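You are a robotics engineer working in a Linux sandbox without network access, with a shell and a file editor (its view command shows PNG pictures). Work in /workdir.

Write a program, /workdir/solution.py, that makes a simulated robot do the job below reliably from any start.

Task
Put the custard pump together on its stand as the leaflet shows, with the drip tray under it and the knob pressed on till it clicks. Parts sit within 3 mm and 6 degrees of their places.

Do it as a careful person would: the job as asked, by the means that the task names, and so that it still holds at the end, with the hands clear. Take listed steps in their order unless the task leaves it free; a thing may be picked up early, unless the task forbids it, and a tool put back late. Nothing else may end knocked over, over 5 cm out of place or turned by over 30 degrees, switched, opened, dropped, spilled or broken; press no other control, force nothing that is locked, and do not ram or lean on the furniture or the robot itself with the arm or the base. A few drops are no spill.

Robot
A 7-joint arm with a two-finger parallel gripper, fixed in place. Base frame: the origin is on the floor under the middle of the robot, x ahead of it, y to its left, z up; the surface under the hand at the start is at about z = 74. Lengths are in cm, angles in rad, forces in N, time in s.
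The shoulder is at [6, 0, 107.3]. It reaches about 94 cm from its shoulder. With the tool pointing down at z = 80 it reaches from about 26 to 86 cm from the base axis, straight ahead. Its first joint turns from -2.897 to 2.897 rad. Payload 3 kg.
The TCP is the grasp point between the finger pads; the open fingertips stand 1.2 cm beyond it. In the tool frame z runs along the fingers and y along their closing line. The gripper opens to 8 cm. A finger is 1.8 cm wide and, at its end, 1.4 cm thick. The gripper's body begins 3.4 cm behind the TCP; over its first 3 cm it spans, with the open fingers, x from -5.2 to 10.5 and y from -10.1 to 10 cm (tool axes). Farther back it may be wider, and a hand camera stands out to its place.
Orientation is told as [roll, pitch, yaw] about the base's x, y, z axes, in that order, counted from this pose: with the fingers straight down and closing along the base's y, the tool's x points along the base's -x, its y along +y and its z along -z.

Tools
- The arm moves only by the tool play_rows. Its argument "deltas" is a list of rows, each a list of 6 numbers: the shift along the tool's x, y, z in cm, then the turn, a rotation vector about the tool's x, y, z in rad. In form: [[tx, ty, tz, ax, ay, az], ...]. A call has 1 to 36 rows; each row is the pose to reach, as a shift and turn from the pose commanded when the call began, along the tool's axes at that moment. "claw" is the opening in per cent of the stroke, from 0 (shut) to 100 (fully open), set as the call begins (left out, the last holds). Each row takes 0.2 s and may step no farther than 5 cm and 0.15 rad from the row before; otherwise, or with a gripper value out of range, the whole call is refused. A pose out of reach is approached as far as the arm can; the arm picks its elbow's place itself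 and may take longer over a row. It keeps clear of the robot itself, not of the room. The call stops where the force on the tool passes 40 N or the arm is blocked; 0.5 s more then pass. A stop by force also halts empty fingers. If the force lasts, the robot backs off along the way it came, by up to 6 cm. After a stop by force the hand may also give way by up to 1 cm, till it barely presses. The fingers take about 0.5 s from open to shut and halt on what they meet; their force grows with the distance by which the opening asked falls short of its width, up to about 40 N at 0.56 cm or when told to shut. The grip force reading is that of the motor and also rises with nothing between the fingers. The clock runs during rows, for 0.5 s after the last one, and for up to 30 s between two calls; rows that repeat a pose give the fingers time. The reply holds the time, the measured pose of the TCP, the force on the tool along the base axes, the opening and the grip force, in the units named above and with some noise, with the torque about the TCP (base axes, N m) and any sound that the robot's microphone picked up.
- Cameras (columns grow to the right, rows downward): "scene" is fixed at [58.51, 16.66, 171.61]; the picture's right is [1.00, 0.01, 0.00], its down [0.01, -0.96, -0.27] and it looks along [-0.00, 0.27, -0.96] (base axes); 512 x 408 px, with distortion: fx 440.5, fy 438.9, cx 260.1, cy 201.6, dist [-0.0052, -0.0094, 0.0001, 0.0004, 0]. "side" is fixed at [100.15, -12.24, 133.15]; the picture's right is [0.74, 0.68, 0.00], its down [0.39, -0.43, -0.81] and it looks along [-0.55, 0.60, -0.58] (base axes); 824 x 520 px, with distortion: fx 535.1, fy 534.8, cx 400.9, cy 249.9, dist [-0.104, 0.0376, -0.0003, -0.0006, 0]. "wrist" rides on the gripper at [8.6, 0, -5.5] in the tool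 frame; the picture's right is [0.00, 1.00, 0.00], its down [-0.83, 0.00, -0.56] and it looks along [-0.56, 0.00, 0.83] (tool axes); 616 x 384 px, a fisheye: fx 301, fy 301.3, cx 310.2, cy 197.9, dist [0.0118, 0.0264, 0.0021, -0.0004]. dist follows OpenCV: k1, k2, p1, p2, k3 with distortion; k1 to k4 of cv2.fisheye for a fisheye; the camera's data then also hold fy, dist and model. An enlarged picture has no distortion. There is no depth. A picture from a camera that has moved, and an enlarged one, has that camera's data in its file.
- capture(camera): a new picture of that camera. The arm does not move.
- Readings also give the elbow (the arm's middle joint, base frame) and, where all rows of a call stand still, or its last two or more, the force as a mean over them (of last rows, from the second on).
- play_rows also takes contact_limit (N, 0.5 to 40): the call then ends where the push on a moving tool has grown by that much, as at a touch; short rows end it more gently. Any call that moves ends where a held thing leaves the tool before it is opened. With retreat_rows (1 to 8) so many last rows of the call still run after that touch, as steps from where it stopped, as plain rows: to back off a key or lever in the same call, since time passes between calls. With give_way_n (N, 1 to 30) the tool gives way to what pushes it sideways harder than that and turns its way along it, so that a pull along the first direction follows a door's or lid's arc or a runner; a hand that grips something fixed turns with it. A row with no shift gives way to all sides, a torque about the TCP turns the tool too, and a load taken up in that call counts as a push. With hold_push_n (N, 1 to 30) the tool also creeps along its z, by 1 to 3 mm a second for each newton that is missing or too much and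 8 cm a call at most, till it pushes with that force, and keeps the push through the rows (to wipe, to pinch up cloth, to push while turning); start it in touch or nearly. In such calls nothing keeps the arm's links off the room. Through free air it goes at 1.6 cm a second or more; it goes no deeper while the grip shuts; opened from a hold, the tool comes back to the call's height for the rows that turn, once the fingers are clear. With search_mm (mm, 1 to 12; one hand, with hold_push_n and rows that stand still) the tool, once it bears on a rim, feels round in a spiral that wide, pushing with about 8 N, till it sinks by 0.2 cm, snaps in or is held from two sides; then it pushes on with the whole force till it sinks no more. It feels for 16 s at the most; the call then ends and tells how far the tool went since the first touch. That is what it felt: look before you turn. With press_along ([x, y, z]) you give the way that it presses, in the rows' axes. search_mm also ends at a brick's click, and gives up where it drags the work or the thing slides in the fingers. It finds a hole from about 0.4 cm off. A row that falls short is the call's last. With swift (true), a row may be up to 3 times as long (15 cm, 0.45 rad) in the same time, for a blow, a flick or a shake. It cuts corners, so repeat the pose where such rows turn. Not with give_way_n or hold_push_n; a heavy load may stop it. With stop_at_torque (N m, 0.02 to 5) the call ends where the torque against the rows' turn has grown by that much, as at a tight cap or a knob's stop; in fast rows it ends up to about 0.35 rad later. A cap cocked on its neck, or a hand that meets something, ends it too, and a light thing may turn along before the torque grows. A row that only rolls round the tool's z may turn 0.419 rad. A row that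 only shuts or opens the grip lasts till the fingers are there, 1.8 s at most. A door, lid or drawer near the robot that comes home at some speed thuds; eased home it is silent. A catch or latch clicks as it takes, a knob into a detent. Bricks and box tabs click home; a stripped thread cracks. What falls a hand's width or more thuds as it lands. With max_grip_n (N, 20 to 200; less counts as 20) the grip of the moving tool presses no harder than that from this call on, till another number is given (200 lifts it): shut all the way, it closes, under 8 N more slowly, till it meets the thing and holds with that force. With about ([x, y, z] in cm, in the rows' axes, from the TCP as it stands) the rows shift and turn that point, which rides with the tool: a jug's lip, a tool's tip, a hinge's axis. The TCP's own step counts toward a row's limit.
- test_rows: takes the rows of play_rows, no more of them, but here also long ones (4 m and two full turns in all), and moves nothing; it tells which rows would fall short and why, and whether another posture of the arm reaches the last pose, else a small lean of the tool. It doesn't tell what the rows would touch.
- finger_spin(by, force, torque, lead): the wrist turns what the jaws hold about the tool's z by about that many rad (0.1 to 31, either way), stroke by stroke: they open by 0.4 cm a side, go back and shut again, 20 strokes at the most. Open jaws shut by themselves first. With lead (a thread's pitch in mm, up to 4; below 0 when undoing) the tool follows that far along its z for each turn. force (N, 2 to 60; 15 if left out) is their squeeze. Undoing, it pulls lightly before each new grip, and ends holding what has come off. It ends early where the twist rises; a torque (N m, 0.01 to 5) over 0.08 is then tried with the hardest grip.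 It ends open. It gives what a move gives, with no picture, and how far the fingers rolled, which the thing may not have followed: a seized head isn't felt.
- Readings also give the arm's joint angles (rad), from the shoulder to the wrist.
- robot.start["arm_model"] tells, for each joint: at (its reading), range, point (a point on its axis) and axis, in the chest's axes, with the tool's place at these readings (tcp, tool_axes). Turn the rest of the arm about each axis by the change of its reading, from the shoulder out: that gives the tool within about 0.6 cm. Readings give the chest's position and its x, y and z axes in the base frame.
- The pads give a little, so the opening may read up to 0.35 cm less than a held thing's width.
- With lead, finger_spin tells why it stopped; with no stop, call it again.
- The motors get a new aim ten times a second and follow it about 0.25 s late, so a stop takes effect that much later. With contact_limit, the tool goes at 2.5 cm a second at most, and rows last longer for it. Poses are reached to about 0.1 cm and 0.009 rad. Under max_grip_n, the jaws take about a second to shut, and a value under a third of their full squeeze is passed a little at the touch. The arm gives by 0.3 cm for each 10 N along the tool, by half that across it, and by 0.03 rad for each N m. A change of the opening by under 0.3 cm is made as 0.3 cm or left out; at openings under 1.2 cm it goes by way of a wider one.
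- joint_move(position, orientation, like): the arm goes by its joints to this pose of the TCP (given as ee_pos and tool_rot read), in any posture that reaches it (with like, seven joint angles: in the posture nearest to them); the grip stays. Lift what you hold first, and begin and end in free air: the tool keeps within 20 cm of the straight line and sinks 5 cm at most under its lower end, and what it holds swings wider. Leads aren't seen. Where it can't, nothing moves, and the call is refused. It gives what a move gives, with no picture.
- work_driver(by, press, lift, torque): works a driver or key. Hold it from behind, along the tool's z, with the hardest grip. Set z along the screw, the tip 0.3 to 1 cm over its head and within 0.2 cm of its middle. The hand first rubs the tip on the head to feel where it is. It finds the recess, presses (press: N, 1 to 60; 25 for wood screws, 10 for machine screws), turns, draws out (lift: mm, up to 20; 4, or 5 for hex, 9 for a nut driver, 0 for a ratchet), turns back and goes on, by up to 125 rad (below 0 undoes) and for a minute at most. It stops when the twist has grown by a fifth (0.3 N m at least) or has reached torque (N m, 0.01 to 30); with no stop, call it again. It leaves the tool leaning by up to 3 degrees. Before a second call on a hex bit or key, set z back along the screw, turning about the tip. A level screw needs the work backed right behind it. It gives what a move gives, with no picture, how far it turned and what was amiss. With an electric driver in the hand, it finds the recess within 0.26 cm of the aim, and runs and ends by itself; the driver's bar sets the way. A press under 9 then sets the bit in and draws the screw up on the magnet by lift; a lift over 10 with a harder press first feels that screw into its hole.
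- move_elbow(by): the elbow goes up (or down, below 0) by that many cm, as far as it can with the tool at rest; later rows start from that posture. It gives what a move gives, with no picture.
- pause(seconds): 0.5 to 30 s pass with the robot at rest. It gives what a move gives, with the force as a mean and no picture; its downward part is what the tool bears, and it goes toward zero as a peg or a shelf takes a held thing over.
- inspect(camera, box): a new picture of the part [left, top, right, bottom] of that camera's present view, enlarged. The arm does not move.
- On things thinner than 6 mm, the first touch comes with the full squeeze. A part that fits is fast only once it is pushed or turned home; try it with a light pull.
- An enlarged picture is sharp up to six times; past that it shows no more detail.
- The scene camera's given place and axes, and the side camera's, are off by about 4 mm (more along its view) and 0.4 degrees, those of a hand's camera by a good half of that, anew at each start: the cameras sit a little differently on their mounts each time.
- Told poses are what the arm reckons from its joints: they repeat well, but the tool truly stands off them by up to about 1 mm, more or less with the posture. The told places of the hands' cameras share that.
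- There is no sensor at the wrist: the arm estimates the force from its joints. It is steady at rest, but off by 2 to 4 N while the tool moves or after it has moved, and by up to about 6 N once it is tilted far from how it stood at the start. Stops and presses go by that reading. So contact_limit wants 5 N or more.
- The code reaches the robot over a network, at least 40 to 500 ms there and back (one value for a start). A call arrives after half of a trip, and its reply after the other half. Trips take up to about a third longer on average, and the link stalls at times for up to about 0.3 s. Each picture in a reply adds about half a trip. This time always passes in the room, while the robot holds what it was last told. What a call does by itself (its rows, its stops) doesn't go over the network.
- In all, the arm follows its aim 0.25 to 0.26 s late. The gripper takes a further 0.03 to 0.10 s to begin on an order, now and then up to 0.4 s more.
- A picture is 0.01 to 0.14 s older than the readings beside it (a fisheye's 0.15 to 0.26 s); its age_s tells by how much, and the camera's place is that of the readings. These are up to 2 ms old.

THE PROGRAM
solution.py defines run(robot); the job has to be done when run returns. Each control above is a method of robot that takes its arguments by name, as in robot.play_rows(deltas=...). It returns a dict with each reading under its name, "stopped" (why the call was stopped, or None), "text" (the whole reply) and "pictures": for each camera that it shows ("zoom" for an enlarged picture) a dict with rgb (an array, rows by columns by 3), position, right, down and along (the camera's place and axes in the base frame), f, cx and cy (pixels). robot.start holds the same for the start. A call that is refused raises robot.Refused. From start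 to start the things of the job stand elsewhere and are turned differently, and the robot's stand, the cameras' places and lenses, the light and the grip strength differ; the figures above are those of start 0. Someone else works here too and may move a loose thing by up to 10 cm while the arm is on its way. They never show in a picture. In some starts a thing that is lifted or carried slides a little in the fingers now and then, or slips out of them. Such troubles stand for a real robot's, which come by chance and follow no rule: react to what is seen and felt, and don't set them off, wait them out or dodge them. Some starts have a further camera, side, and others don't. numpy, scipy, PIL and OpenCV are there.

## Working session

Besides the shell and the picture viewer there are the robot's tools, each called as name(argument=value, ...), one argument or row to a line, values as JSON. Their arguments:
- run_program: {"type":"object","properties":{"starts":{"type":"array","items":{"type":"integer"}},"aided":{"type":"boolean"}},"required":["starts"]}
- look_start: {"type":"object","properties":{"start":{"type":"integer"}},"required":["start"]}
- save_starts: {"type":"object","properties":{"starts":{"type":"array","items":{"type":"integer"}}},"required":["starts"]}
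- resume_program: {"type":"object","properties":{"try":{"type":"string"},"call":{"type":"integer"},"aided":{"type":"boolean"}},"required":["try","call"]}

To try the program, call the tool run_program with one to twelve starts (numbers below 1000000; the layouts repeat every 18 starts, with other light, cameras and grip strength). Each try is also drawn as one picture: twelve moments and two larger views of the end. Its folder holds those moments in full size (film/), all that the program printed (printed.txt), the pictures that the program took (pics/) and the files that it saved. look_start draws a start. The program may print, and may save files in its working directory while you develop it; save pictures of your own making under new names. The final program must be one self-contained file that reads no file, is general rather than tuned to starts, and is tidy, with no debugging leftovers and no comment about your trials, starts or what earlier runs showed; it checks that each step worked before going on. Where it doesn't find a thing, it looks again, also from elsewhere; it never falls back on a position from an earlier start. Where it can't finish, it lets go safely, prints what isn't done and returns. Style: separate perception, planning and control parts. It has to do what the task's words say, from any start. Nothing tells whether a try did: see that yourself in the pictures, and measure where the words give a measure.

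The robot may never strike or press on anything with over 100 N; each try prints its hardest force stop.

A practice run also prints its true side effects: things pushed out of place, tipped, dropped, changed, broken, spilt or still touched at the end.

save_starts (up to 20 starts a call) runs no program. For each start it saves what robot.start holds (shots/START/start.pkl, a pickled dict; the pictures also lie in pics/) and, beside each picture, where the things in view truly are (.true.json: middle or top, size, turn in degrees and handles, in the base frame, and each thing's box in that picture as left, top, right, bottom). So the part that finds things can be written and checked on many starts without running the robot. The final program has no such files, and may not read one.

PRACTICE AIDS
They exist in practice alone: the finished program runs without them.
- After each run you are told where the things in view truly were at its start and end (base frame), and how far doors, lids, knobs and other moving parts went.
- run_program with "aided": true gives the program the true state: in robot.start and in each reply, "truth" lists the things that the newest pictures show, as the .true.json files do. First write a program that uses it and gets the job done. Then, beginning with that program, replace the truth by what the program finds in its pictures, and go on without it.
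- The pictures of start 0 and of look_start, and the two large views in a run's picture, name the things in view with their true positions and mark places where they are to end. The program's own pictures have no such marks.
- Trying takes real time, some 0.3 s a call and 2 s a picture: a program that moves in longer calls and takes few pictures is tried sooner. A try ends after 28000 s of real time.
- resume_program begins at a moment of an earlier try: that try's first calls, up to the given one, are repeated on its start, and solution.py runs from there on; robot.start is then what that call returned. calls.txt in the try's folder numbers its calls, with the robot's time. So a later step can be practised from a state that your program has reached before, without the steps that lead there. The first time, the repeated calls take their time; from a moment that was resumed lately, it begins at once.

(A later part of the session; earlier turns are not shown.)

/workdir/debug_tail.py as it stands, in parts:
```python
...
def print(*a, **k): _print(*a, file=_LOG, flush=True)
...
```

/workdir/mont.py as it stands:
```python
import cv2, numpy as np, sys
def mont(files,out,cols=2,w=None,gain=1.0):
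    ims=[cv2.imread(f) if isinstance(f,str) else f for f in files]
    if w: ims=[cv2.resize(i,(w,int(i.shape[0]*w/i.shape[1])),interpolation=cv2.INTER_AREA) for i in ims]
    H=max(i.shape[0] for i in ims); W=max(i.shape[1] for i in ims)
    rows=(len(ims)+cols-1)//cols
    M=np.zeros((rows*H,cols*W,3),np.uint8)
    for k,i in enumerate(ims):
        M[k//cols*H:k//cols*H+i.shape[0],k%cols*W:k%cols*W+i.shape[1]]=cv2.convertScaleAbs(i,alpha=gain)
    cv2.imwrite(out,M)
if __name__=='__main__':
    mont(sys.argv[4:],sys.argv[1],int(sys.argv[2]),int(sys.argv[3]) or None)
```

```bash
cd /workdir && W=190 ./L 014 0 | awk '/FIT drip tray/,/FIT nozzle/' ; echo ......; W=190 ./L 014 0 | awk '/FIT knob/,0' | head -60
```

```text
FIT drip tray (after #56)
PICK drip tray (after #56)
  #57 play_[1] {'claw': 40.0} t102 [57.3, 17.16, 82.75] F[-0.6, 2.4, 0.9] w3.22/0 q3=0.02 
   standing drip tray 0.47 moved [-0.04 -0.01 -0.03] err [-0.03 -0.    0.03] tilt 0.4/0 yaw -0.2
  #60 play_[5]  t109 [57.33, 17.33, 80.15] F[-1.0, 1.8, 1.1] w3.22/0 q3=0.06 
  #61 play_[12] {'contact_limit': 7} t113 [57.31, 17.32, 75.68] F[0.1, 1.8, 0.8] w3.22/0 q3=0.09 
  #62 play_[1] {'claw': 0.0} t114 [57.3, 17.32, 75.69] F[0.1, 1.8, 0.7] w1.33/40 q3=0.09 
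   held drip tray 0.40/0.00 slid [-0.11 -0.03  0.07] turn [ 0.32 -0.16  0.01] err [-0.    0.11 -0.02] tilt 0.6/0 yaw -0.2 nom err [-0.04 -0.    0.03] 
  #64 play_[6]  t117 [57.29, 17.25, 79.15] F[0.3, 0.0, 0.2] w1.33/40 q3=0.07 
  #65 play_[14]  t121 [52.91, 21.72, 84.86] F[-1.0, 0.6, -0.3] w1.33/40 q3=-0.21 
   held drip tray 0.38/0.40 slid [-0.03 -0.08  0.04] turn [1.74 0.1  0.59] err [ 0.1   0.04 -0.04] tilt 1.9/1 yaw -0.8 nom err [-0.06 -0.01  0.04] 
   standing stand 0.38 moved [ 0.09  0.04 -0.  ] err [0.05 0.12 0.02] tilt 0.0/0 yaw -0.1
  #68 play_[7]  t126 [48.37, 24.45, 82.36] F[0.6, 0.8, 1.5] w1.33/40 q3=-0.10 
  #69 play_[5]  t128 [48.34, 24.45, 78.87] F[0.0, 0.1, 0.8] w1.33/40 q3=-0.01 
  #70 play_[3] {'contact_limit': 7} t130 [48.34, 24.47, 78.38] F[-0.6, 0.7, 0.6] w1.33/40 q3=-0.00 
  #71 play_[21] {'contact_limit': 7} t135 [44.22, 30.12, 78.33] F[-0.8, 0.4, 0.5] w1.33/40 q3=-0.04 
  #72 play_[5] {'contact_limit': 7} t137 [44.27, 30.17, 77.57] F[-0.3, 1.1, 0.9] w1.33/40 q3=0.01 stopped in row 5: CONTACT
  #73 play_[3] {'contact_limit': 7} t138 [44.28, 30.18, 77.55] F[-0.5, 0.9, 5.9] w1.33/40 q3=0.01 
  #74 play_[4] {'contact_limit': 7} t140 [44.86, 30.55, 77.53] F[-3.2, -1.2, 7.2] w1.33/40 q3=-0.00 
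  #75 play_[1] {'claw': 40.0} t142 [44.86, 30.54, 77.53] F[-1.3, 0.3, 0.7] w3.22/0 q3=-0.00 
  #76 play_[8]  t144 [44.82, 30.53, 84.25] F[0.5, 1.2, -0.4] w3.22/0 q3=-0.20 
   seated drip tray 0.31 off seat [ 0.01  0.21 -0.  ] err [ 0.21  0.11 -0.39] tilt 0.2/4 yaw -0.7
   SEATED drip tray [48.4, 33.2, 76.7] [75.5, 77.9] 4 stand [51.3, 35.2, 77.8]
FIT nozzle (after #77)
......
FIT knob (after #236)
PICK knob (after #236)
  #237 play_[1] {'claw': 65.0} t448 [49.79, 34.24, 104.39] F[-0.1, 0.7, -0.8] w5.18/0 q3=-0.20 
  #240 play_[10]  t454 [68.87, 26.87, 83.24] F[-0.6, 0.2, 0.6] w5.18/0 q3=0.01 
   standing knob 0.46 moved [ 0.09 -0.06  0.  ] err [0.04 0.04 0.08] tilt 0.0/0
  #242 play_[5]  t456 [68.99, 26.86, 80.83] F[1.3, 2.4, 1.6] w5.18/0 q3=0.01 
  #243 play_[12] {'contact_limit': 7} t460 [68.99, 26.86, 76.3] F[0.7, 0.7, 0.7] w5.18/0 q3=0.02 
  #244 play_[1] {'claw': 0.0} t461 [68.99, 26.85, 76.31] F[0.7, 0.5, 1.2] w3.63/40 q3=0.02 
   held knob 0.35/0.00 slid [-0.04  0.    0.06] turn [-0.07 -0.11 -0.  ] err [ 0.08 -0.02 -0.09] tilt 0.1/0 nom err [ 0.05 -0.02 -0.02] 
  #246 play_[6]  t464 [69.01, 26.83, 79.83] F[-1.1, 2.0, -0.4] w3.63/40 q3=0.02 
  #247 play_[21]  t469 [51.16, 35.67, 103.96] F[1.7, 2.0, -0.4] w3.63/40 q3=0.22 
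   held knob 0.43/0.35 slid [ 0.01 -0.04 -0.06] turn [ 0.06 -0.21  0.  ] err [ 0.01 -0.03  0.02] tilt 0.4/0 nom err [-0.04 -0.03  0.02] 
  #250 play_[4]  t472 [49.88, 34.2, 103.95] F[1.2, 0.7, 0.0] w3.63/40 q3=0.22 
  #251 play_[5]  t474 [49.82, 34.21, 100.54] F[-0.5, 2.0, 1.1] w3.63/41 q3=0.22 
  #252 play_[8] {'contact_limit': 7} t476 [49.84, 34.31, 99.19] F[-1.8, 1.7, -0.1] w3.63/40 q3=0.22 
  #253 play_[5] {'contact_limit': 7} t478 [49.88, 34.31, 99.02] F[-0.1, 1.9, 0.7] w3.63/40 q3=0.22 stopped in row 3: CONTACT
  #254 play_[4] {'contact_limit': 7} t479 [49.84, 34.33, 99.02] F[-0.5, 1.8, 1.1] w3.63/40 q3=0.22 stopped in row 3: CONTACT
  #255 play_[8]  t482 [49.78, 34.25, 103.83] F[-0.9, 1.6, -0.9] w3.63/40 q3=0.22 
  #256 play_[4]  t483 [51.19, 35.61, 103.87] F[-0.3, 1.6, 0.4] w3.63/40 q3=0.22 
   held knob 0.43/0.35 slid [ 0.02 -0.01 -0.07] turn [ 0.06 -0.17  0.  ] err [0.01 0.02 0.04] tilt 0.5/0 nom err [-0.01  0.01  0.03] 
  #259 play_[4]  t487 [49.82, 34.24, 103.85] F[-0.2, 1.0, 0.0] w3.63/40 q3=0.22 
  #260 play_[5]  t488 [49.85, 34.23, 100.45] F[0.2, 1.2, 2.1] w3.63/40 q3=0.22 
  #261 play_[8] {'contact_limit': 7} t491 [49.72, 34.27, 99.19] F[-0.1, 1.1, -1.3] w3.63/40 q3=0.22 
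  #262 play_[5] {'contact_limit': 7} t493 [49.78, 34.27, 99.03] F[-0.3, 0.8, 0.8] w3.63/40 q3=0.22 stopped in row 3: CONTACT
  #263 play_[4] {'contact_limit': 7} t494 [49.82, 34.3, 99.02] F[0.1, 1.3, 0.5] w3.63/40 q3=0.22 stopped in row 3: CONTACT
  #264 play_[8]  t497 [49.79, 34.29, 103.84] F[1.0, 0.7, -1.4] w3.63/40 q3=0.23 
  #265 play_[4]  t498 [51.18, 35.71, 103.83] F[1.2, 1.3, 0.8] w3.63/40 q3=0.23 
   held knob 0.43/0.35 slid [ 0.01 -0.03 -0.05] turn [ 0.09 -0.17  0.  ] err [ 0.02  0.01 -0.02] tilt 0.2/0 nom err [-0.02  0.01 -0.  ] 
  #268 play_[4]  t502 [49.86, 34.29, 103.88] F[0.3, 1.7, -0.2] w3.63/40 q3=0.23 
  #269 play_[5]  t503 [49.81, 34.27, 100.45] F[-0.1, 0.8, 0.8] w3.63/40 q3=0.23 
  #270 play_[8] {'contact_limit': 7} t506 [49.86, 34.31, 99.13] F[0.0, 0.7, -0.1] w3.63/40 q3=0.23 
  #271 play_[5] {'contact_limit': 7} t508 [49.82, 34.31, 99.05] F[-0.8, 0.2, 0.5] w3.63/40 q3=0.23 stopped in row 4: CONTACT
  #272 play_[4] {'contact_limit': 7} t509 [49.87, 34.3, 99.05] F[0.2, 0.3, 0.8] w3.63/40 q3=0.23 stopped in row 3: CONTACT
  #273 play_[8]  t512 [49.81, 34.23, 103.86] F[-0.4, 1.1, -0.9] w3.63/40 q3=0.23 
TROUBLE in fit the knob met something on its way in
Looking again: the knob met something on its way in.
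RECOVER  (after #273)
  #274 play_[21]  t517 [56.2, 19.13, 80.23] F[0.6, -0.4, 0.3] w3.63/40 q3=0.08 
   held knob 0.44/0.35 slid [-0.01 -0.   -0.05] turn [ 0.04 -0.1   0.  ] err [ 0.03  0.04 -0.02] tilt 0.1/0 nom err [ 0.03 -0.01 -0.  ] 
  #276 play_[4]  t520 [56.2, 19.13, 80.24] F[0.8, -0.5, 0.1] w3.63/40 q3=0.08 
  #277 play_[15] {'contact_limit': 7} t524 [56.15, 19.14, 76.33] F[-1.6, 1.6, -0.6] w3.63/40 q3=0.05 
  #278 play_[1] {'claw': 65.0} t525 [56.15, 19.14, 76.32] F[-1.6, 1.6, -0.4] w5.24/0 q3=0.05 
  #279 play_[8]  t527 [56.2, 19.17, 83.34] F[0.7, 0.0, -1.1] w5.24/0 q3=0.11 
   standing knob 0.45 moved [ 0.   -0.01 -0.02] err [-0.01 -0.01  0.08] tilt 0.2/0
SURVEY (after #280)
  #281 play_[10]  t531 [56.12, 19.22, 105.97] F[-0.5, 1.1, 0.8] w5.24/0 q3=0.18 
FIT knob (after #284)
PICK knob (after #284)
  #285 play_[1] {'claw': 65.0} t538 [36.42, 9.79, 106.01] F[1.0, 1.1, 0.1] w5.24/0 q3=0.01 
  #288 play_[10]  t544 [56.21, 19.21, 83.2] F[-0.1, -0.1, 0.6] w5.24/0 q3=-0.03 
   standing knob 0.45 moved [ 0.    0.01 -0.  ] err [-0.01  0.    0.08] tilt 0.2/0
  #290 play_[5]  t547 [56.18, 19.17, 80.76] F[-1.1, -0.2, -0.3] w5.24/0 q3=-0.04 
  #291 play_[12] {'contact_limit': 7} t550 [56.17, 19.19, 76.3] F[-1.1, -0.4, 0.4] w5.24/0 q3=-0.05 
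  #292 play_[1] {'claw': 0.0} t552 [56.17, 19.19, 76.31] F[-0.9, -0.1, 0.4] w3.63/40 q3=-0.05 
   held knob 0.31/0.00 slid [ 0.   -0.02  0.  ] turn [ 0.05 -0.41  0.  ] err [ 0.04  0.   -0.03] tilt 0.2/0 nom err [ 0.02  0.01 -0.02] 
  #294 play_[6]  t555 [56.12, 19.21, 79.72] F[-0.7, 0.3, -0.6] w3.63/40 q3=-0.03 
  #295 play_[21]  t560 [51.23, 35.71, 103.93] F[-0.6, 0.7, -0.4] w3.63/40 q3=0.13 
   held knob 0.44/0.31 slid [-0.09  0.01  0.  ] turn [-0.1 -0.1 -0. ] err [ 0.06  0.03 -0.02] tilt 0.7/0 nom err [-0.   -0.02 -0.  ] 
  #298 play_[4]  t563 [49.96, 34.29, 103.91] F[-0.8, 0.4, -0.2] w3.63/40 q3=0.13 
  #299 play_[5]  t565 [49.93, 34.34, 100.5] F[0.1, -0.3, 1.0] w3.63/40 q3=0.13 
```

View /workdir/start0/pics/000_side.png

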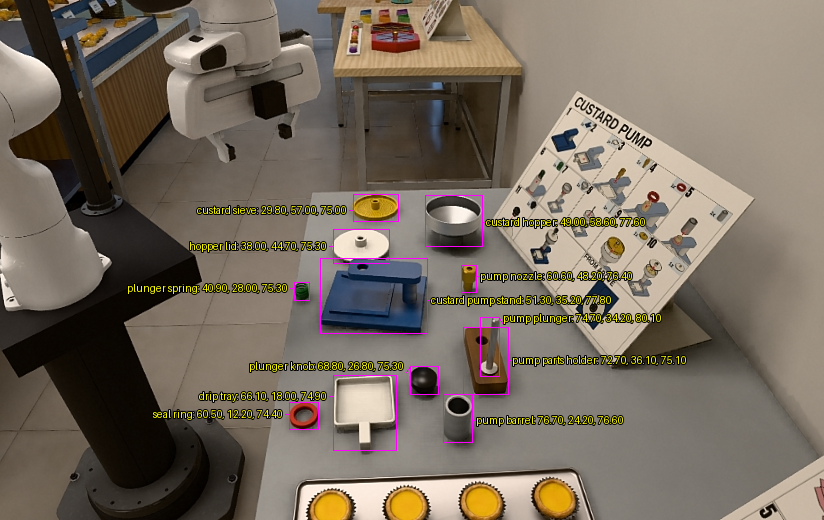

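```bash
cd /workdir && ls runs/014_start0 | tr '\n' ' '; ls runs/014_start0/pics | grep -v json | tr '\n' ' ' | cut -c1-2500; ls runs/014_start0/film; python3 mont.py /tmp/m.jpg 3 500 runs/014_start0/fit_077_seat_tray.jpg runs/014_start0/fit_067_stand.jpg runs/014_start0/fit_066_held_tray.jpg runs/014_start0/fit_248_held_knob.jpg runs/014_start0/pics/249*.png runs/014_start0/fit_236_seat_lid.jpg
```

```text
calls.txt film film.png fit_009_plunger.jpg fit_044_tray.jpg fit_048_held_tray.jpg fit_051_held_tray.jpg fit_056_tray.jpg fit_059_tray.jpg fit_063_held_tray.jpg fit_066_held_tray.jpg fit_067_stand.jpg fit_077_seat_tray.jpg fit_082_nozzle.jpg fit_086_held_nozzle.jpg fit_089_held_nozzle.jpg fit_090_stand.jpg fit_097_seat_nozzle.jpg fit_101_ring.jpg fit_105_held_ring.jpg fit_108_held_ring.jpg fit_109_nozzle.jpg fit_116_seat_ring.jpg fit_122_barrel.jpg fit_126_held_barrel.jpg fit_129_held_barrel.jpg fit_130_nozzle.jpg fit_137_seat_barrel.jpg fit_141_spring.jpg fit_145_held_spring.jpg fit_148_held_spring.jpg fit_149_barrel.jpg fit_156_seat_spring.jpg fit_161_hopper.jpg fit_165_held_hopper.jpg fit_168_held_hopper.jpg fit_169_barrel.jpg fit_176_seat_hopper.jpg fit_182_plunger.jpg fit_186_held_plunger.jpg fit_189_held_plunger.jpg fit_190_hopper.jpg fit_197_seat_plunger.jpg fit_201_sieve.jpg fit_205_held_sieve.jpg fit_208_held_sieve.jpg fit_216_seat_sieve.jpg fit_220_lid.jpg fit_224_held_lid.jpg fit_227_held_lid.jpg fit_236_seat_lid.jpg fit_241_knob.jpg fit_245_held_knob.jpg fit_248_held_knob.jpg fit_257_held_knob.jpg fit_266_held_knob.jpg fit_275_held_knob.jpg fit_280_knob.jpg fit_289_knob.jpg fit_293_held_knob.jpg fit_296_held_knob.jpg fit_305_held_knob.jpg fit_314_held_knob.jpg fit_323_held_knob.jpg fit_328_knob.jpg fit_337_knob.jpg fit_341_held_knob.jpg fit_344_held_knob.jpg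 fit_353_held_knob.jpg fit_362_held_knob.jpg fit_371_held_knob.jpg fit_376_knob.jpg fit_385_knob.jpg fit_389_held_knob.jpg fit_392_held_knob.jpg fit_401_held_knob.jpg fit_410_held_knob.jpg fits.pkl log.txt pics printed.txt solution.py 000_scene.png 000_side.png 000_wrist.png 001_scene.png 002_zoom.png 003_scene.png 005_scene.png 006_zoom.png 007_zoom.png 008_zoom.png 009_zoom.png 010_zoom.png 012_zoom.png 013_zoom.png 014_zoom.png 015_zoom.png 016_zoom.png 018_zoom.png 024_zoom.png 028_zoom.png 032_zoom.png 034_zoom.png 039_zoom.png 043_zoom.png 047_zoom.png 054_zoom.png 059_zoom.png 063_zoom.png 069_zoom.png 073_zoom.png 078_zoom.png 082_zoom.png 083_zoom.png 097_zoom.png 103_zoom.png 107_zoom.png 111_zoom.png 112_zoom.png 120_zoom.png 125_zoom.png 130_zoom.png 133_zoom.png 134_zoom.png 143_zoom.png 149_zoom.png 154_zoom.png 157_zoom.png 158_zoom.png 166_zoom.png 171_zoom.png 175_zoom.png 179_zoom.png 180_zoom.png 188_zoom.png 193_zoom.png 198_zoom.png 201_zoom.png 202_zoom.png 210_zoom.png 216_zoom.png 221_zoom.png 224_zoom.png 225_zoom.png 233_zoom.png 237_zoom.png 242_zoom.png 245_zoom.png 246_zoom.png 254_zoom.png 258_zoom.png 262_zoom.png 266_zoom.png 267_zoom.png 276_zoom.png 281_zoom.png 285_zoom.png 289_zoom.png 290_zoom.png 298_zoom.png 299_zoom.png 308_zoom.png 309_zoom.png 317_zoom.png 323_zoom.png 327_scene.png 332_zoom.png 336_zoom.png 339_zoom.png 340_zoom.png 349_zoom.png 350_zoom.png 358_zoom.png 359_zoom.png 368_zoom.png 373_zoom.png 377_scene.png 382_zoom.png 386_zoom.png 389_zoom.png 390_zoom.png 399_zoom.png 400_zoom.png 408_zoom.png 409_zoom.png 418_zoom.png 423_zoom.png 427_scene.png 432_zoom.png 436_zoom.png 439_zoom.png 440_zoom.png 449_zoom.png 450_zoom.png 458_zoom.png 459_zoom.png 
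00_0s.png
01_24s.png
02_64s.png
03_93s.png
04_137s.png
05_194s.png
06_272s.png
07_379s.png
08_523s.png
09_597s.png
10_701s.png
11_786s.png[ WARN:0@0.015] global loadsave.cpp:275 findDecoder imread_('runs/014_start0/pics/249*.png'): can't open/read file: check file path/integrity
Traceback (most recent call last):
  File "/workdir/mont.py", line 12, in <module>
    mont(sys.argv[4:],sys.argv[1],int(sys.argv[2]),int(sys.argv[3]) or None)
    ~~~~^^^^^^^^^^^^^^^^^^^^^^^^^^^^^^^^^^^^^^^^^^^^^^^^^^^^^^^^^^^^^^^^^^^^
  File "/workdir/mont.py", line 4, in mont
    if w: ims=[cv2.resize(i,(w,int(i.shape[0]*w/i.shape[1])),interpolation=cv2.INTER_AREA) for i in ims]
                                   ^^^^^^^
AttributeError: 'NoneType' object has no attribute 'shape'
```

```bash
cd /workdir && python3 mont.py /tmp/m.jpg 3 500 runs/014_start0/fit_077_seat_tray.jpg runs/014_start0/fit_067_stand.jpg runs/014_start0/fit_066_held_tray.jpg runs/014_start0/fit_248_held_knob.jpg runs/014_start0/pics/290_zoom.png runs/014_start0/fit_236_seat_lid.jpg
```

```text
(no output)
```

View /tmp/m.jpg

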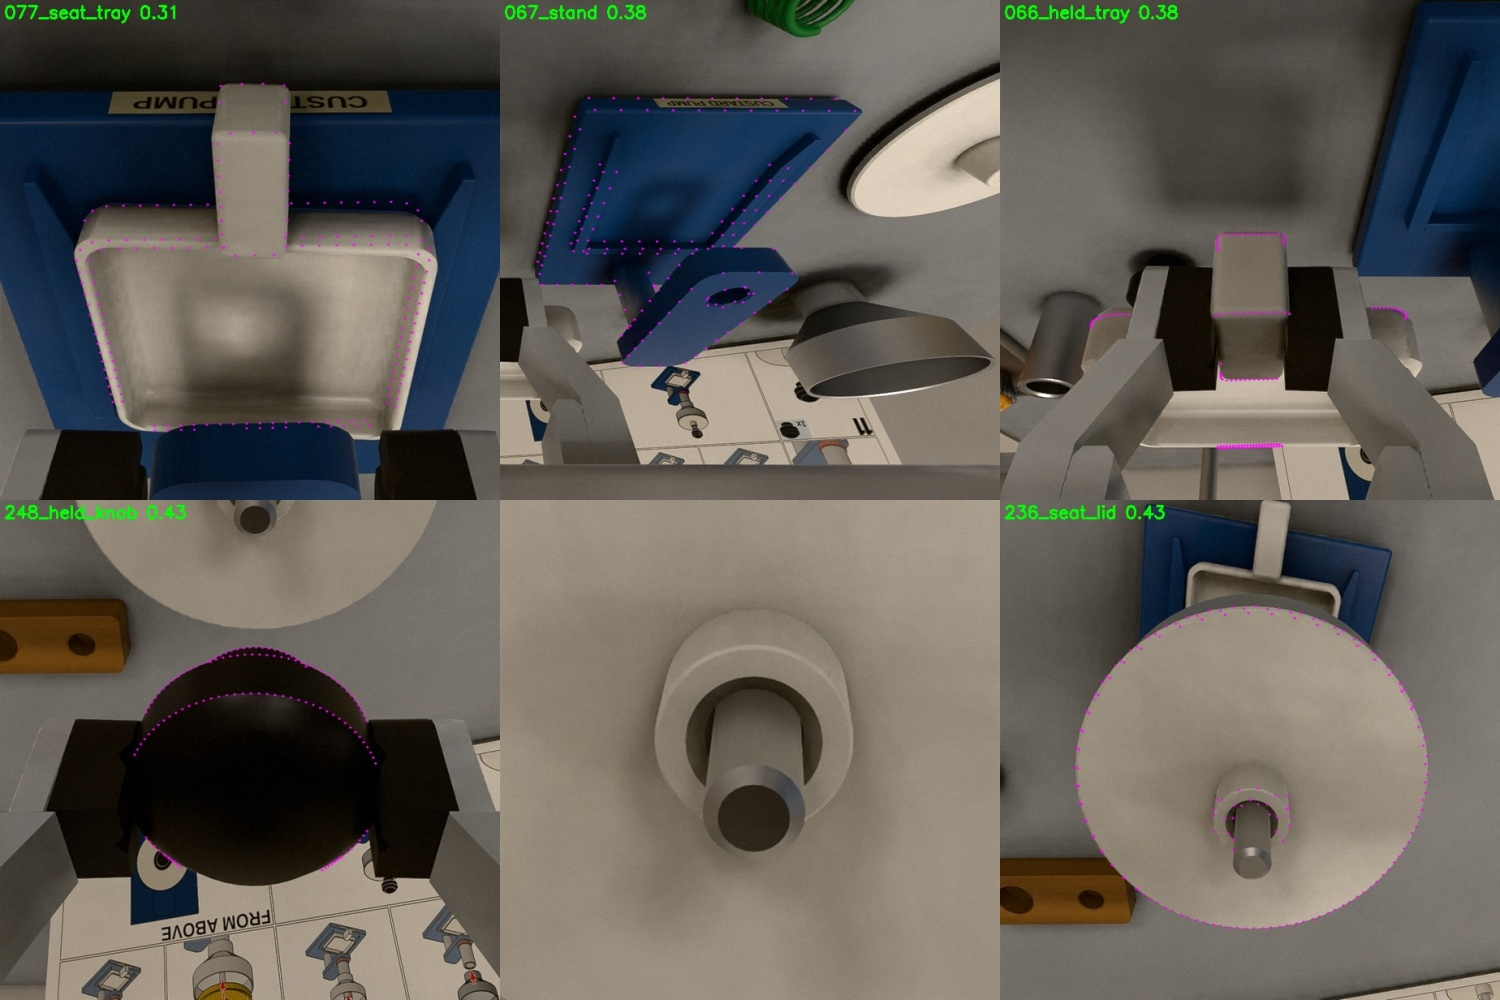

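```bash
cd /workdir && sed -n 250,256p runs/014_start0/calls.txt | cut -c1-200; cp solution.py /tmp/solution_dev_014.py; cat > solution.py <<'E'
import numpy as np
def show(tag, r):
    print(tag, r['ee_pos'], r['wrist_force'], r['gripper_width'], [l for l in r['text'].split('\n') if l.split(':')[0] not in ('clock','ee_pos','tool_rot','wrist_force','wrist_torque','gripper_width','grasp_force','joint angles','elbow','chest position','chest axes',"joints allow a turn about the tool's z of")], [(t['name'], t['foot_top_z']) for t in r.get('truth') or [] if 'knob' in t['name'] or 'pump plunger' in t['name']])
def run(robot):
    for f in (8, 14, 20, 25, 30):
        r = robot.play_rows(deltas=[[0]*6]*8, hold_push_n=f); show(f, r)
        show('  pic', robot.capture(camera='wrist'))
    show('open', robot.play_rows(deltas=[[0]*6]*2, claw=65))
    show('up', robot.play_rows(deltas=[[0,0,-z,0,0,0] for z in (1,2,4,6,8,8)]))
    show('  pic', robot.capture(camera='wrist'))
    robot.inspect(camera='side', box=[280,80,480,340])
E
```

```text
250 472.0 s play_rows
251 473.8 s play_rows
252 476.3 s play_rows
253 477.8 s play_rows
254 479.2 s play_rows
255 481.7 s play_rows
256 483.4 s play_rows
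```

resume_program(
  try="014_start0",
  call=254,
  aided=true,
)

```text
start 0: the program crashed; ended at 482 s after 2 calls; force stops 0; side effects: cp knob is still touched; picture: runs/015_start0/film.png
truly, at the start (base frame, cm): custard pump stand middle [51.3, 35.2, 77.8], turned -54.0 degrees; drip tray middle [66.1, 18.0, 74.9], turned 47.0 degrees; pump nozzle middle [60.6, 48.2, 76.4], turned 175.0 degrees; seal ring middle [60.5, 12.2, 74.4], turned 54.0 degrees; pump barrel middle [76.7, 24.2, 76.6], turned 83.0 degrees; plunger spring middle [40.9, 28.0, 75.3], turned 61.0 degrees; custard hopper middle [49.0, 58.6, 77.6], turned -26.0 degrees; pump plunger middle [74.7, 34.2, 80.1], turned -45.0 degrees; custard sieve middle [29.8, 57.0, 75.0], turned -117.0 degrees; hopper lid middle [38.0, 44.7, 75.3], turned -53.0 degrees; plunger knob middle [68.8, 26.8, 75.3], turned -26.0 degrees; pump parts holder middle [72.7, 36.1, 75.1], turned -45.0 degrees
truly, at the end (base frame, cm): custard pump stand middle [51.3, 35.2, 77.8], turned -54.0 degrees; drip tray middle [48.4, 33.2, 76.7], turned -53.0 degrees; pump nozzle middle [49.7, 34.1, 81.4], turned -150.0 degrees; seal ring middle [49.7, 34.1, 82.0], turned 66.0 degrees; pump barrel middle [49.7, 34.1, 85.0], turned 68.0 degrees; plunger spring middle [49.7, 34.2, 85.1], turned 51.0 degrees; custard hopper middle [49.7, 34.2, 89.8], turned -39.0 degrees; pump plunger middle [49.7, 34.2, 92.0], turned -31.0 degrees; custard sieve middle [49.7, 34.2, 91.9], turned -130.0 degrees; hopper lid middle [49.7, 34.1, 94.1], turned -113.0 degrees; plunger knob middle [49.7, 34.2, 98.1], turned 34.0 degrees; pump parts holder middle [72.7, 36.1, 75.1], turned -45.0 degrees; custard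 pump leaflet middle [74.1, 66.9, 87.3], turned -31.0 degrees; tartlet middle [73.8, 5.2, 75.5], turned 135.0 degrees; tartlet middle [79.8, 11.2, 75.5], turned -175.0 degrees
8 [49.79, 34.3, 99.02] [-0.6, 1.8, 7.6] 3.63 ['mean force: [-0.71, 1.74, 7.0]'] [('pump plunger', [86.4, 97.6]), ('plunger knob', [96.7, 99.4])]
Traceback (most recent call last):
  File "solution.py", line 7, in run
    show('  pic', robot.capture(camera='wrist'))
    ~~~~^^^^^^^^^^^^^^^^^^^^^^^^^^^^^^^^^^^^^^^^
  File "solution.py", line 3, in show
    print(tag, r['ee_pos'], r['wrist_force'], r['gripper_width'], [l for l in r['text'].split('\n') if l.split(':')[0] not in ('clock','ee_pos','tool_rot','wrist_force','wrist_torque','gripper_width','grasp_force','joint angles','elbow','chest position','chest axes',"joints allow a turn about the tool's z of")], [(t['name'], t['foot_top_z']) for t in r.get('truth') or [] if 'knob' in t['name'] or 'pump plunger' in t['name']])
               ~^^^^^^^^^^
KeyError: 'ee_pos'
```

```bash
cd /workdir && sed -i "s/; show(f, r)/; show(f, r)/; /'  pic'/d" solution.py && cat >> solution.py <<'E'
    show('end', robot.play_rows(deltas=[[0]*6]))
E
cat solution.py | tail -9 | cut -c1-150
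```

```text
def show(tag, r):
    print(tag, r['ee_pos'], r['wrist_force'], r['gripper_width'], [l for l in r['text'].split('\n') if l.split(':')[0] not in ('clock','ee_pos','tool_
def run(robot):
    for f in (8, 14, 20, 25, 30):
        r = robot.play_rows(deltas=[[0]*6]*8, hold_push_n=f); show(f, r)
    show('open', robot.play_rows(deltas=[[0]*6]*2, claw=65))
    show('up', robot.play_rows(deltas=[[0,0,-z,0,0,0] for z in (1,2,4,6,8,8)]))
    robot.inspect(camera='side', box=[280,80,480,340])
    show('end', robot.play_rows(deltas=[[0]*6]))
```

resume_program(
  try="014_start0",
  call=254,
  aided=true,
)

```text
start 0: the program ran to its end; ended at 498 s after 9 calls; force stops 0; side effects: none; picture: runs/016_start0/film.png
truly, at the start (base frame, cm): custard pump stand middle [51.3, 35.2, 77.8], turned -54.0 degrees; drip tray middle [66.1, 18.0, 74.9], turned 47.0 degrees; pump nozzle middle [60.6, 48.2, 76.4], turned 175.0 degrees; seal ring middle [60.5, 12.2, 74.4], turned 54.0 degrees; pump barrel middle [76.7, 24.2, 76.6], turned 83.0 degrees; plunger spring middle [40.9, 28.0, 75.3], turned 61.0 degrees; custard hopper middle [49.0, 58.6, 77.6], turned -26.0 degrees; pump plunger middle [74.7, 34.2, 80.1], turned -45.0 degrees; custard sieve middle [29.8, 57.0, 75.0], turned -117.0 degrees; hopper lid middle [38.0, 44.7, 75.3], turned -53.0 degrees; plunger knob middle [68.8, 26.8, 75.3], turned -26.0 degrees; pump parts holder middle [72.7, 36.1, 75.1], turned -45.0 degrees
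truly, at the end (base frame, cm): custard pump stand middle [51.3, 35.2, 77.8], turned -54.0 degrees; drip tray middle [48.4, 33.2, 76.7], turned -53.0 degrees; seal ring middle [49.7, 34.1, 82.0], turned 66.0 degrees; pump barrel middle [49.7, 34.1, 85.0], turned 68.0 degrees; custard hopper middle [49.7, 34.2, 89.8], turned -39.0 degrees; pump plunger middle [49.7, 34.1, 92.0], turned -31.0 degrees; hopper lid middle [49.7, 34.1, 94.1], turned -113.0 degrees; plunger knob middle [49.7, 34.1, 97.9], turned 34.0 degrees; pump parts holder middle [72.7, 36.1, 75.1], turned -45.0 degrees
8 [49.79, 34.3, 99.02] [-0.6, 1.8, 7.6] 3.63 ['mean force: [-0.71, 1.74, 7.0]'] [('pump plunger', [86.4, 97.6]), ('plunger knob', [96.7, 99.4])]
14 [49.81, 34.28, 98.99] [-0.9, 1.7, 14.0] 3.63 ['mean force: [-0.83, 1.94, 13.24]'] [('pump plunger', [86.4, 97.6]), ('plunger knob', [96.7, 99.4])]
20 [49.84, 34.29, 98.87] [-2.1, 0.5, 20.8] 3.63 ['mean force: [-1.84, 0.88, 19.41]', 'heard: snap'] [('pump plunger', [86.4, 97.6]), ('plunger knob', [96.6, 99.3])]
25 [49.8, 34.28, 98.87] [-1.5, 1.4, 25.8] 3.63 ['mean force: [-2.15, 1.38, 24.66]'] [('pump plunger', [86.4, 97.6]), ('plunger knob', [96.6, 99.3])]
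30 [49.82, 34.26, 98.87] [-1.9, 1.9, 29.9] 3.63 ['mean force: [-1.84, 1.75, 29.7]'] [('pump plunger', [86.4, 97.6]), ('plunger knob', [96.6, 99.3])]
open [49.85, 34.28, 98.83] [-0.6, 0.4, 0.0] 5.24 ['mean force: [-0.84, 0.38, -0.08]'] [('pump plunger', [86.4, 97.6]), ('plunger knob', [96.6, 99.3])]
up [50.61, 35.03, 105.25] [0.5, -1.1, 0.0] 5.24 [] [('pump plunger', [86.4, 97.6]), ('plunger knob', [96.6, 99.3])]
end [50.6, 35.02, 105.23] [0.3, -1.1, -0.1] 5.24 ['mean force: [0.21, -1.2, -0.01]'] [('pump plunger', [86.4, 97.6]), ('plunger knob', [96.6, 99.3])]
```

```bash
cd /workdir && W=230 ./L 014 6 | awk '/FIT spring/,0' | head -64; ls runs/014_start6 | grep spring | tr '\n' ' '; W=200 ./L 014 0 | awk '/FIT spring/,/FIT hopper/'
```

```text
FIT spring (after #115)
PICK spring (after #115)
  #116 play_[1] {'claw': 46.25} t205 [58.33, 37.91, 93.85] F[1.1, 0.9, -0.6] w3.69/0 q3=0.15 
  #118 play_[6]  t209 [60.37, 24.22, 83.68] F[0.5, -0.1, 1.3] w3.69/0 q3=0.03 
   standing spring 0.25 moved [-0.16 -0.06 -0.  ] err [ 0.05  0.17 -0.04] tilt 0.0/0
  #120 play_[5]  t212 [60.22, 24.18, 81.23] F[0.8, 0.8, 1.3] w3.69/0 q3=0.03 
  #121 play_[12] {'contact_limit': 7} t215 [60.15, 24.16, 76.68] F[1.6, 0.1, 0.6] w3.69/0 q3=0.02 
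  #122 play_[1] {'claw': 0.0} t216 [60.15, 24.16, 76.69] F[1.7, 0.3, 0.6] w2.17/36 q3=0.02 
   held spring 0.29/0.00 slid [ 0.09 -0.04 -0.08] turn [-0.08 -0.14  0.  ] err [0.01 0.07 0.04] tilt 0.3/0 nom err [ 0.05  0.17 -0.04] 
  #124 play_[6]  t219 [60.15, 24.15, 80.21] F[1.5, 0.1, -0.5] w2.17/36 q3=0.03 
  #125 play_[12]  t221 [60.19, 25.0, 93.69] F[0.4, -0.4, 0.9] w0.00/28 q3=0.05 heard: thud | stopped in row 6: the held thing left the tool; the commanded pose is now the measured one
TROUBLE in fit the arm stopped on its way (stopped in row 6: the held thing left the tool; the commanded pose is now the measured one)
Looking again: the arm stopped on its way (stopped in row 6: the held thing left the tool; the commanded pose is now the measured one).
RECOVER  (after #125)
  #126 play_[1] {'claw': 27.12} t222 [60.19, 25.01, 93.67] F[0.4, -0.3, 0.9] w2.20/0 q3=0.05 
  #127 play_[7]  t224 [60.2, 24.99, 98.76] F[0.5, 1.2, -0.4] w2.20/0 q3=0.05 
SURVEY (after #127)
  #128 play_[6]  t227 [60.17, 24.97, 105.97] F[0.9, 0.4, -0.4] w2.20/0 q3=0.06 
   standing plunger 0.39 moved [-0.  0.  0.] err [ 0.3   0.29 -0.03] tilt 0.0/0
   standing plunger 0.02 moved [ 0.03 -0.2   0.  ] err [-3.81  3.72 -0.04] tilt 0.0/0
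FIT spring (after #134)
PICK spring (after #134)
  #135 play_[1] {'claw': 46.25} t237 [37.91, -2.24, 105.97] F[1.8, 0.5, 1.3] w3.69/0 q3=0.00 
  #139 play_[10]  t246 [60.43, 24.15, 83.74] F[1.6, 0.1, 2.1] w3.69/0 q3=0.03 
   standing spring 0.26 moved [-0.19 -0.12  0.  ] err [ 0.07  0.11 -0.05] tilt 0.0/0
  #141 play_[5]  t249 [60.26, 24.02, 81.24] F[-0.3, 0.3, 2.7] w3.69/0 q3=0.03 
  #142 play_[12] {'contact_limit': 7} t252 [60.24, 24.03, 76.8] F[0.7, 0.5, 2.2] w3.69/0 q3=0.03 
  #143 play_[1] {'claw': 0.0} t253 [60.24, 24.03, 76.81] F[0.7, 0.4, 2.1] w2.17/36 q3=0.03 
   held spring 0.30/0.00 slid [-0.02 -0.01 -0.  ] turn [-0.02  0.52 -0.  ] err [ 0.12  0.09 -0.05] tilt 0.5/0 nom err [ 0.09  0.08 -0.05] 
  #145 play_[6]  t256 [60.27, 24.0, 80.22] F[0.1, 0.5, -0.2] w2.17/36 q3=0.03 
  #146 play_[12]  t258 [59.8, 30.43, 94.51] F[1.5, 0.8, 0.1] w0.00/29 q3=0.08 heard: thud | stopped in row 8: the held thing left the tool; the commanded pose is now the measured one
TROUBLE in fit the arm stopped on its way (stopped in row 8: the held thing left the tool; the commanded pose is now the measured one)
Looking again: the arm stopped on its way (stopped in row 8: the held thing left the tool; the commanded pose is now the measured one).
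RECOVER  (after #146)
  #147 play_[1] {'claw': 27.12} t260 [59.8, 30.42, 94.51] F[1.0, 0.6, 0.3] w2.20/0 q3=0.08 
  #148 play_[7]  t262 [59.8, 30.4, 99.53] F[0.9, 1.4, -0.3] w2.20/0 q3=0.08 
SURVEY (after #148)
  #149 play_[5]  t264 [59.76, 30.4, 105.93] F[2.1, 0.4, 0.9] w2.20/0 q3=0.09 
   standing plunger 0.39 moved [-0.  0.  0.] err [ 0.3   0.29 -0.03] tilt 0.0/0
   standing plunger 0.02 moved [ 0.05 -0.2   0.  ] err [-3.79  3.72 -0.03] tilt 0.0/0
FIT spring (after #155)
PICK spring (after #155)
  #156 play_[1] {'claw': 46.25} t274 [37.94, -2.32, 106.02] F[0.4, 0.2, 1.9] w3.69/0 q3=-0.00 
  #160 play_[10]  t284 [65.78, 23.05, 83.71] F[1.2, -0.5, 1.6] w3.69/0 q3=0.01 
   standing spring 0.30 moved [-0.18 -0.13 -0.  ] err [ 0.04  0.08 -0.05] tilt 0.0/180
  #162 play_[5]  t286 [65.65, 22.94, 81.18] F[1.2, 0.4, 1.3] w3.69/0 q3=0.01 
  #163 play_[12] {'contact_limit': 7} t290 [65.66, 22.97, 76.71] F[1.0, 0.2, 2.3] w3.69/0 q3=0.01 
  #164 play_[1] {'claw': 0.0} t291 [65.65, 22.97, 76.71] F[0.9, 0.1, 2.3] w2.17/36 q3=0.01 
   held spring 0.28/0.00 slid [-0.02 -0.03 -0.02] turn [-0.02 -0.11 -0.  ] err [ 0.12  0.11 -0.03] tilt 0.3/180 nom err [ 0.09  0.14 -0.05] 
  #166 play_[6]  t294 [65.67, 22.96, 80.2] F[-0.2, 0.6, 0.3] w2.17/36 q3=0.01 
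  #167 play_[12]  t296 [64.13, 26.83, 94.39] F[0.2, 0.5, 0.9] w0.00/28 q3=0.05 heard: thud | stopped in row 7: the held thing left the tool; the commanded pose is now the measured one
TROUBLE in fit the arm stopped on its way (stopped in row 7: the held thing left the tool; the commanded pose is now the measured one)
Looking again: the arm stopped on its way (stopped in row 7: the held thing left the tool; the commanded pose is now the measured one).
RECOVER  (after #167)
  #168 play_[1] {'claw': 27.12} t297 [64.15, 26.82, 94.39] F[1.2, 0.2, 0.9] w2.20/0 q3=0.05 
  #169 play_[7]  t299 [64.11, 26.83, 99.38] F[1.3, -0.1, 0.2] w2.20/0 q3=0.05 
SURVEY (after #169)
  #170 play_[5]  t301 [64.08, 26.8, 105.97] F[1.1, 0.2, 0.5] w2.20/0 q3=0.06 
   standing plunger 0.38 moved [-0. -0.  0.] err [ 0.3   0.29 -0.03] tilt 0.0/0
   standing plunger 0.02 moved [-0.1  -0.28  0.  ] err [-3.94  3.65 -0.03] tilt 0.0/0
FIT spring (after #176)
PICK spring (after #176)
  #177 play_[1] {'claw': 46.25} t312 [37.9, -2.28, 105.96] F[1.7, 1.8, 0.9] w3.69/0 q3=-0.00 
  #181 play_[10]  t320 [65.67, 23.17, 83.69] F[0.2, 0.1, 1.3] w3.69/0 q3=0.01 
fit_119_spring.jpg fit_123_held_spring.jpg fit_140_spring.jpg fit_144_held_spring.jpg fit_161_spring.jpg fit_165_held_spring.jpg fit_182_spring.jpg fit_186_held_spring.jpg FIT spring (after #137)
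PICK spring (after #137)
  #138 play_[1] {'claw': 46.25} t258 [49.69, 34.06, 93.78] F[-0.5, 0.8, 0.1] w3.69/0 q3=0.09 
  #140 play_[6]  t262 [40.64, 28.16, 83.68] F[-0.1, 0.3, 1.5] w3.69/0 q3=0.01 
   standing spring 0.29 moved [ 0.36 -0.2   0.  ] err [0.06 0.02 0.02] tilt 0.0/0
  #142 play_[5]  t264 [40.99, 27.99, 81.18] F[-0.9, 0.8, 0.2] w3.69/0 q3=0.01 
  #143 play_[12] {'contact_limit': 7} t268 [41.0, 27.99, 76.64] F[-1.3, 0.7, -0.4] w3.69/0 q3=0.01 
  #144 play_[1] {'claw': 0.0} t269 [41.0, 27.99, 76.65] F[-1.5, 0.6, -0.2] w2.20/40 q3=0.01 
   held spring 0.32/0.00 slid [ 0.03 -0.01 -0.05] turn [0.04 0.08 0.  ] err [0.08 0.06 0.07] tilt 0.1/0 nom err [0.09 0.08 0.02] 
  #146 play_[6]  t272 [40.98, 27.99, 80.16] F[-0.8, 2.2, -0.1] w2.20/40 q3=0.01 
  #147 play_[11]  t275 [49.86, 34.03, 94.19] F[-1.9, 0.7, -0.5] w2.20/40 q3=0.02 
   held spring 0.28/0.32 slid [ 0.08 -0.01 -0.06] turn [-0.08  0.3   0.  ] err [-0.03 -0.05  0.17] tilt 0.6/0 nom err [0.05 0.03 0.06] 
   standing barrel 0.51 moved [-0.01  0.02  0.01] err [0.07 0.04 0.02] tilt 0.0/0
  #150 play_[4]  t278 [49.85, 34.03, 94.2] F[-1.9, 0.6, -0.2] w2.20/39 q3=0.02 
  #151 play_[5]  t280 [49.82, 34.03, 90.71] F[-1.9, 0.2, -0.6] w2.20/40 q3=0.03 
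  #152 play_[8] {'contact_limit': 7} t283 [49.81, 34.04, 89.47] F[-0.1, 0.0, 1.8] w2.20/40 q3=0.03 
  #153 play_[3] {'contact_limit': 7} t284 [49.8, 34.04, 88.99] F[0.6, -0.1, 0.2] w2.20/40 q3=0.03 
  #154 play_[1] {'claw': 46.25} t286 [49.8, 34.04, 89.0] F[0.6, -0.2, 0.5] w3.69/0 q3=0.03 
  #155 play_[8]  t288 [49.8, 33.99, 95.98] F[0.9, -0.4, -0.2] w3.69/0 q3=0.03 
   seated spring 0.12 off seat [ 0.02 -0.01  1.61] err [ 0.09 -0.18  1.62] tilt 0.2/0
   SEATED spring [49.7, 34.2, 85.1] [83.8, 86.4] 0 stand [51.3, 35.2, 77.8]
FIT hopper (after #156)
```

```bash
cd /workdir && cat > solution.py <<'E'
import numpy as np
def show(tag, r):
    print(tag, r['clock'], r['ee_pos'], r['gripper_width'], r['grasp_force'], [l for l in r['text'].split('\n') if l.startswith(('heard', 'stopped'))], [(t['foot_top_z'], t['tilt']) for t in r.get('truth') or [] if 'spring' in t['name']])
def run(robot):
    for k in range(14):
        r = robot.play_rows(deltas=[[0,0,-0.5,0,0,0],[0,0,-1.0,0,0,0]]); show(k, r)
        if r['stopped']: return
    for k in range(2):
        show('down', robot.play_rows(deltas=[[0,0,z,0,0,0] for z in (1,3,6.5,10,13,14,14)]))
        show('up', robot.play_rows(deltas=[[0,0,-z,0,0,0] for z in (1,3,6.5,10,13,14,14)]))
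E
python3 mont.py /tmp/m.jpg 3 500 runs/014_start6/fit_123_held_spring.jpg runs/014_start6/fit_144_held_spring.jpg runs/014_start0/fit_145_held_spring.jpg  runs/014_start6/fit_119_spring.jpg runs/014_start0/fit_148_held_spring.jpg runs/014_start0/fit_156_seat_spring.jpg
```

```text
(no output)
```

resume_program(
  try="014_start6",
  call=124,
  aided=true,
)

```text
start 6: the program ran to its end; ended at 228 s after 7 calls; force stops 0; side effects: none; picture: runs/017_start6/film.png
truly, at the start (base frame, cm): custard pump stand middle [59.9, 39.1, 77.8], turned -49.0 degrees; drip tray middle [35.7, 36.1, 74.9], turned 35.0 degrees; pump nozzle middle [44.4, 43.4, 76.4], turned 71.0 degrees; seal ring middle [65.9, 8.2, 74.4], turned 20.0 degrees; pump barrel middle [63.3, 15.4, 76.6], turned 105.0 degrees; plunger spring middle [60.2, 23.9, 75.3], turned 18.0 degrees; custard hopper middle [48.0, 59.8, 77.6], turned 134.0 degrees; pump plunger middle [75.7, 22.8, 80.1], turned -42.0 degrees; custard sieve middle [36.5, 54.3, 75.0], turned 45.0 degrees; hopper lid middle [46.3, 25.5, 75.3], turned -17.0 degrees; plunger knob middle [79.2, 32.4, 75.3], turned -14.0 degrees; tartlet middle [73.8, -1.8, 75.5], turned 135.0 degrees; tartlet middle [79.8, 4.1, 75.5], turned -175.0 degrees
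truly, at the end (base frame, cm): custard pump stand middle [59.9, 39.1, 77.8], turned -49.0 degrees; drip tray middle [57.3, 36.7, 76.4], turned -49.0 degrees; pump nozzle middle [58.4, 37.8, 81.4], turned 57.0 degrees; seal ring middle [58.4, 37.7, 82.0], turned 98.0 degrees; pump barrel middle [58.4, 37.8, 85.0], turned 120.0 degrees; plunger spring middle [60.1, 24.0, 75.4], turned 2.0 degrees; custard hopper middle [48.0, 59.8, 77.6], turned 134.0 degrees; pump plunger middle [75.7, 22.8, 80.1], turned -42.0 degrees; custard sieve middle [36.5, 54.3, 75.0], turned 45.0 degrees; hopper lid middle [46.3, 25.5, 75.3], turned -17.0 degrees; plunger knob middle [79.2, 32.4, 75.3], turned -14.0 degrees; pump parts holder middle [73.6, 24.6, 75.1], turned -42.0 degrees; tartlet middle [79.8, 4.1, 75.5], turned -175.0 degrees; narrow tray middle [82.7, 7.1, 74.4], turned -45.0 degrees; tartlet middle [85.7, 10.0, 75.5], turned -125.0 degrees; tartlet middle [73.8, -1.8, 75.5], turned 135.0 degrees
0 220.2 [60.16, 24.15, 81.18] 2.17 36.2 [] [([78.5, 81.1], 0)]
1 221.5 [60.14, 24.15, 82.16] 2.17 36.1 [] [([79.4, 82.0], 0)]
2 222.7 [60.24, 24.17, 83.21] 2.17 35.9 [] [([80.5, 83.1], 0)]
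3 223.9 [60.2, 24.15, 84.17] 2.17 36.5 [] [([81.4, 84.0], 0)]
4 225.2 [60.24, 24.14, 85.21] 2.17 36.1 [] [([82.5, 85.1], 0)]
5 226.4 [60.22, 24.15, 86.15] 2.17 36.1 [] [([83.5, 86.1], 0)]
6 227.7 [60.19, 24.17, 87.19] 0.0 27.6 ['heard: thud', 'stopped in row 2: the held thing left the tool; the commanded pose is now the measured one'] [([74.9, 77.5], 0)]
```

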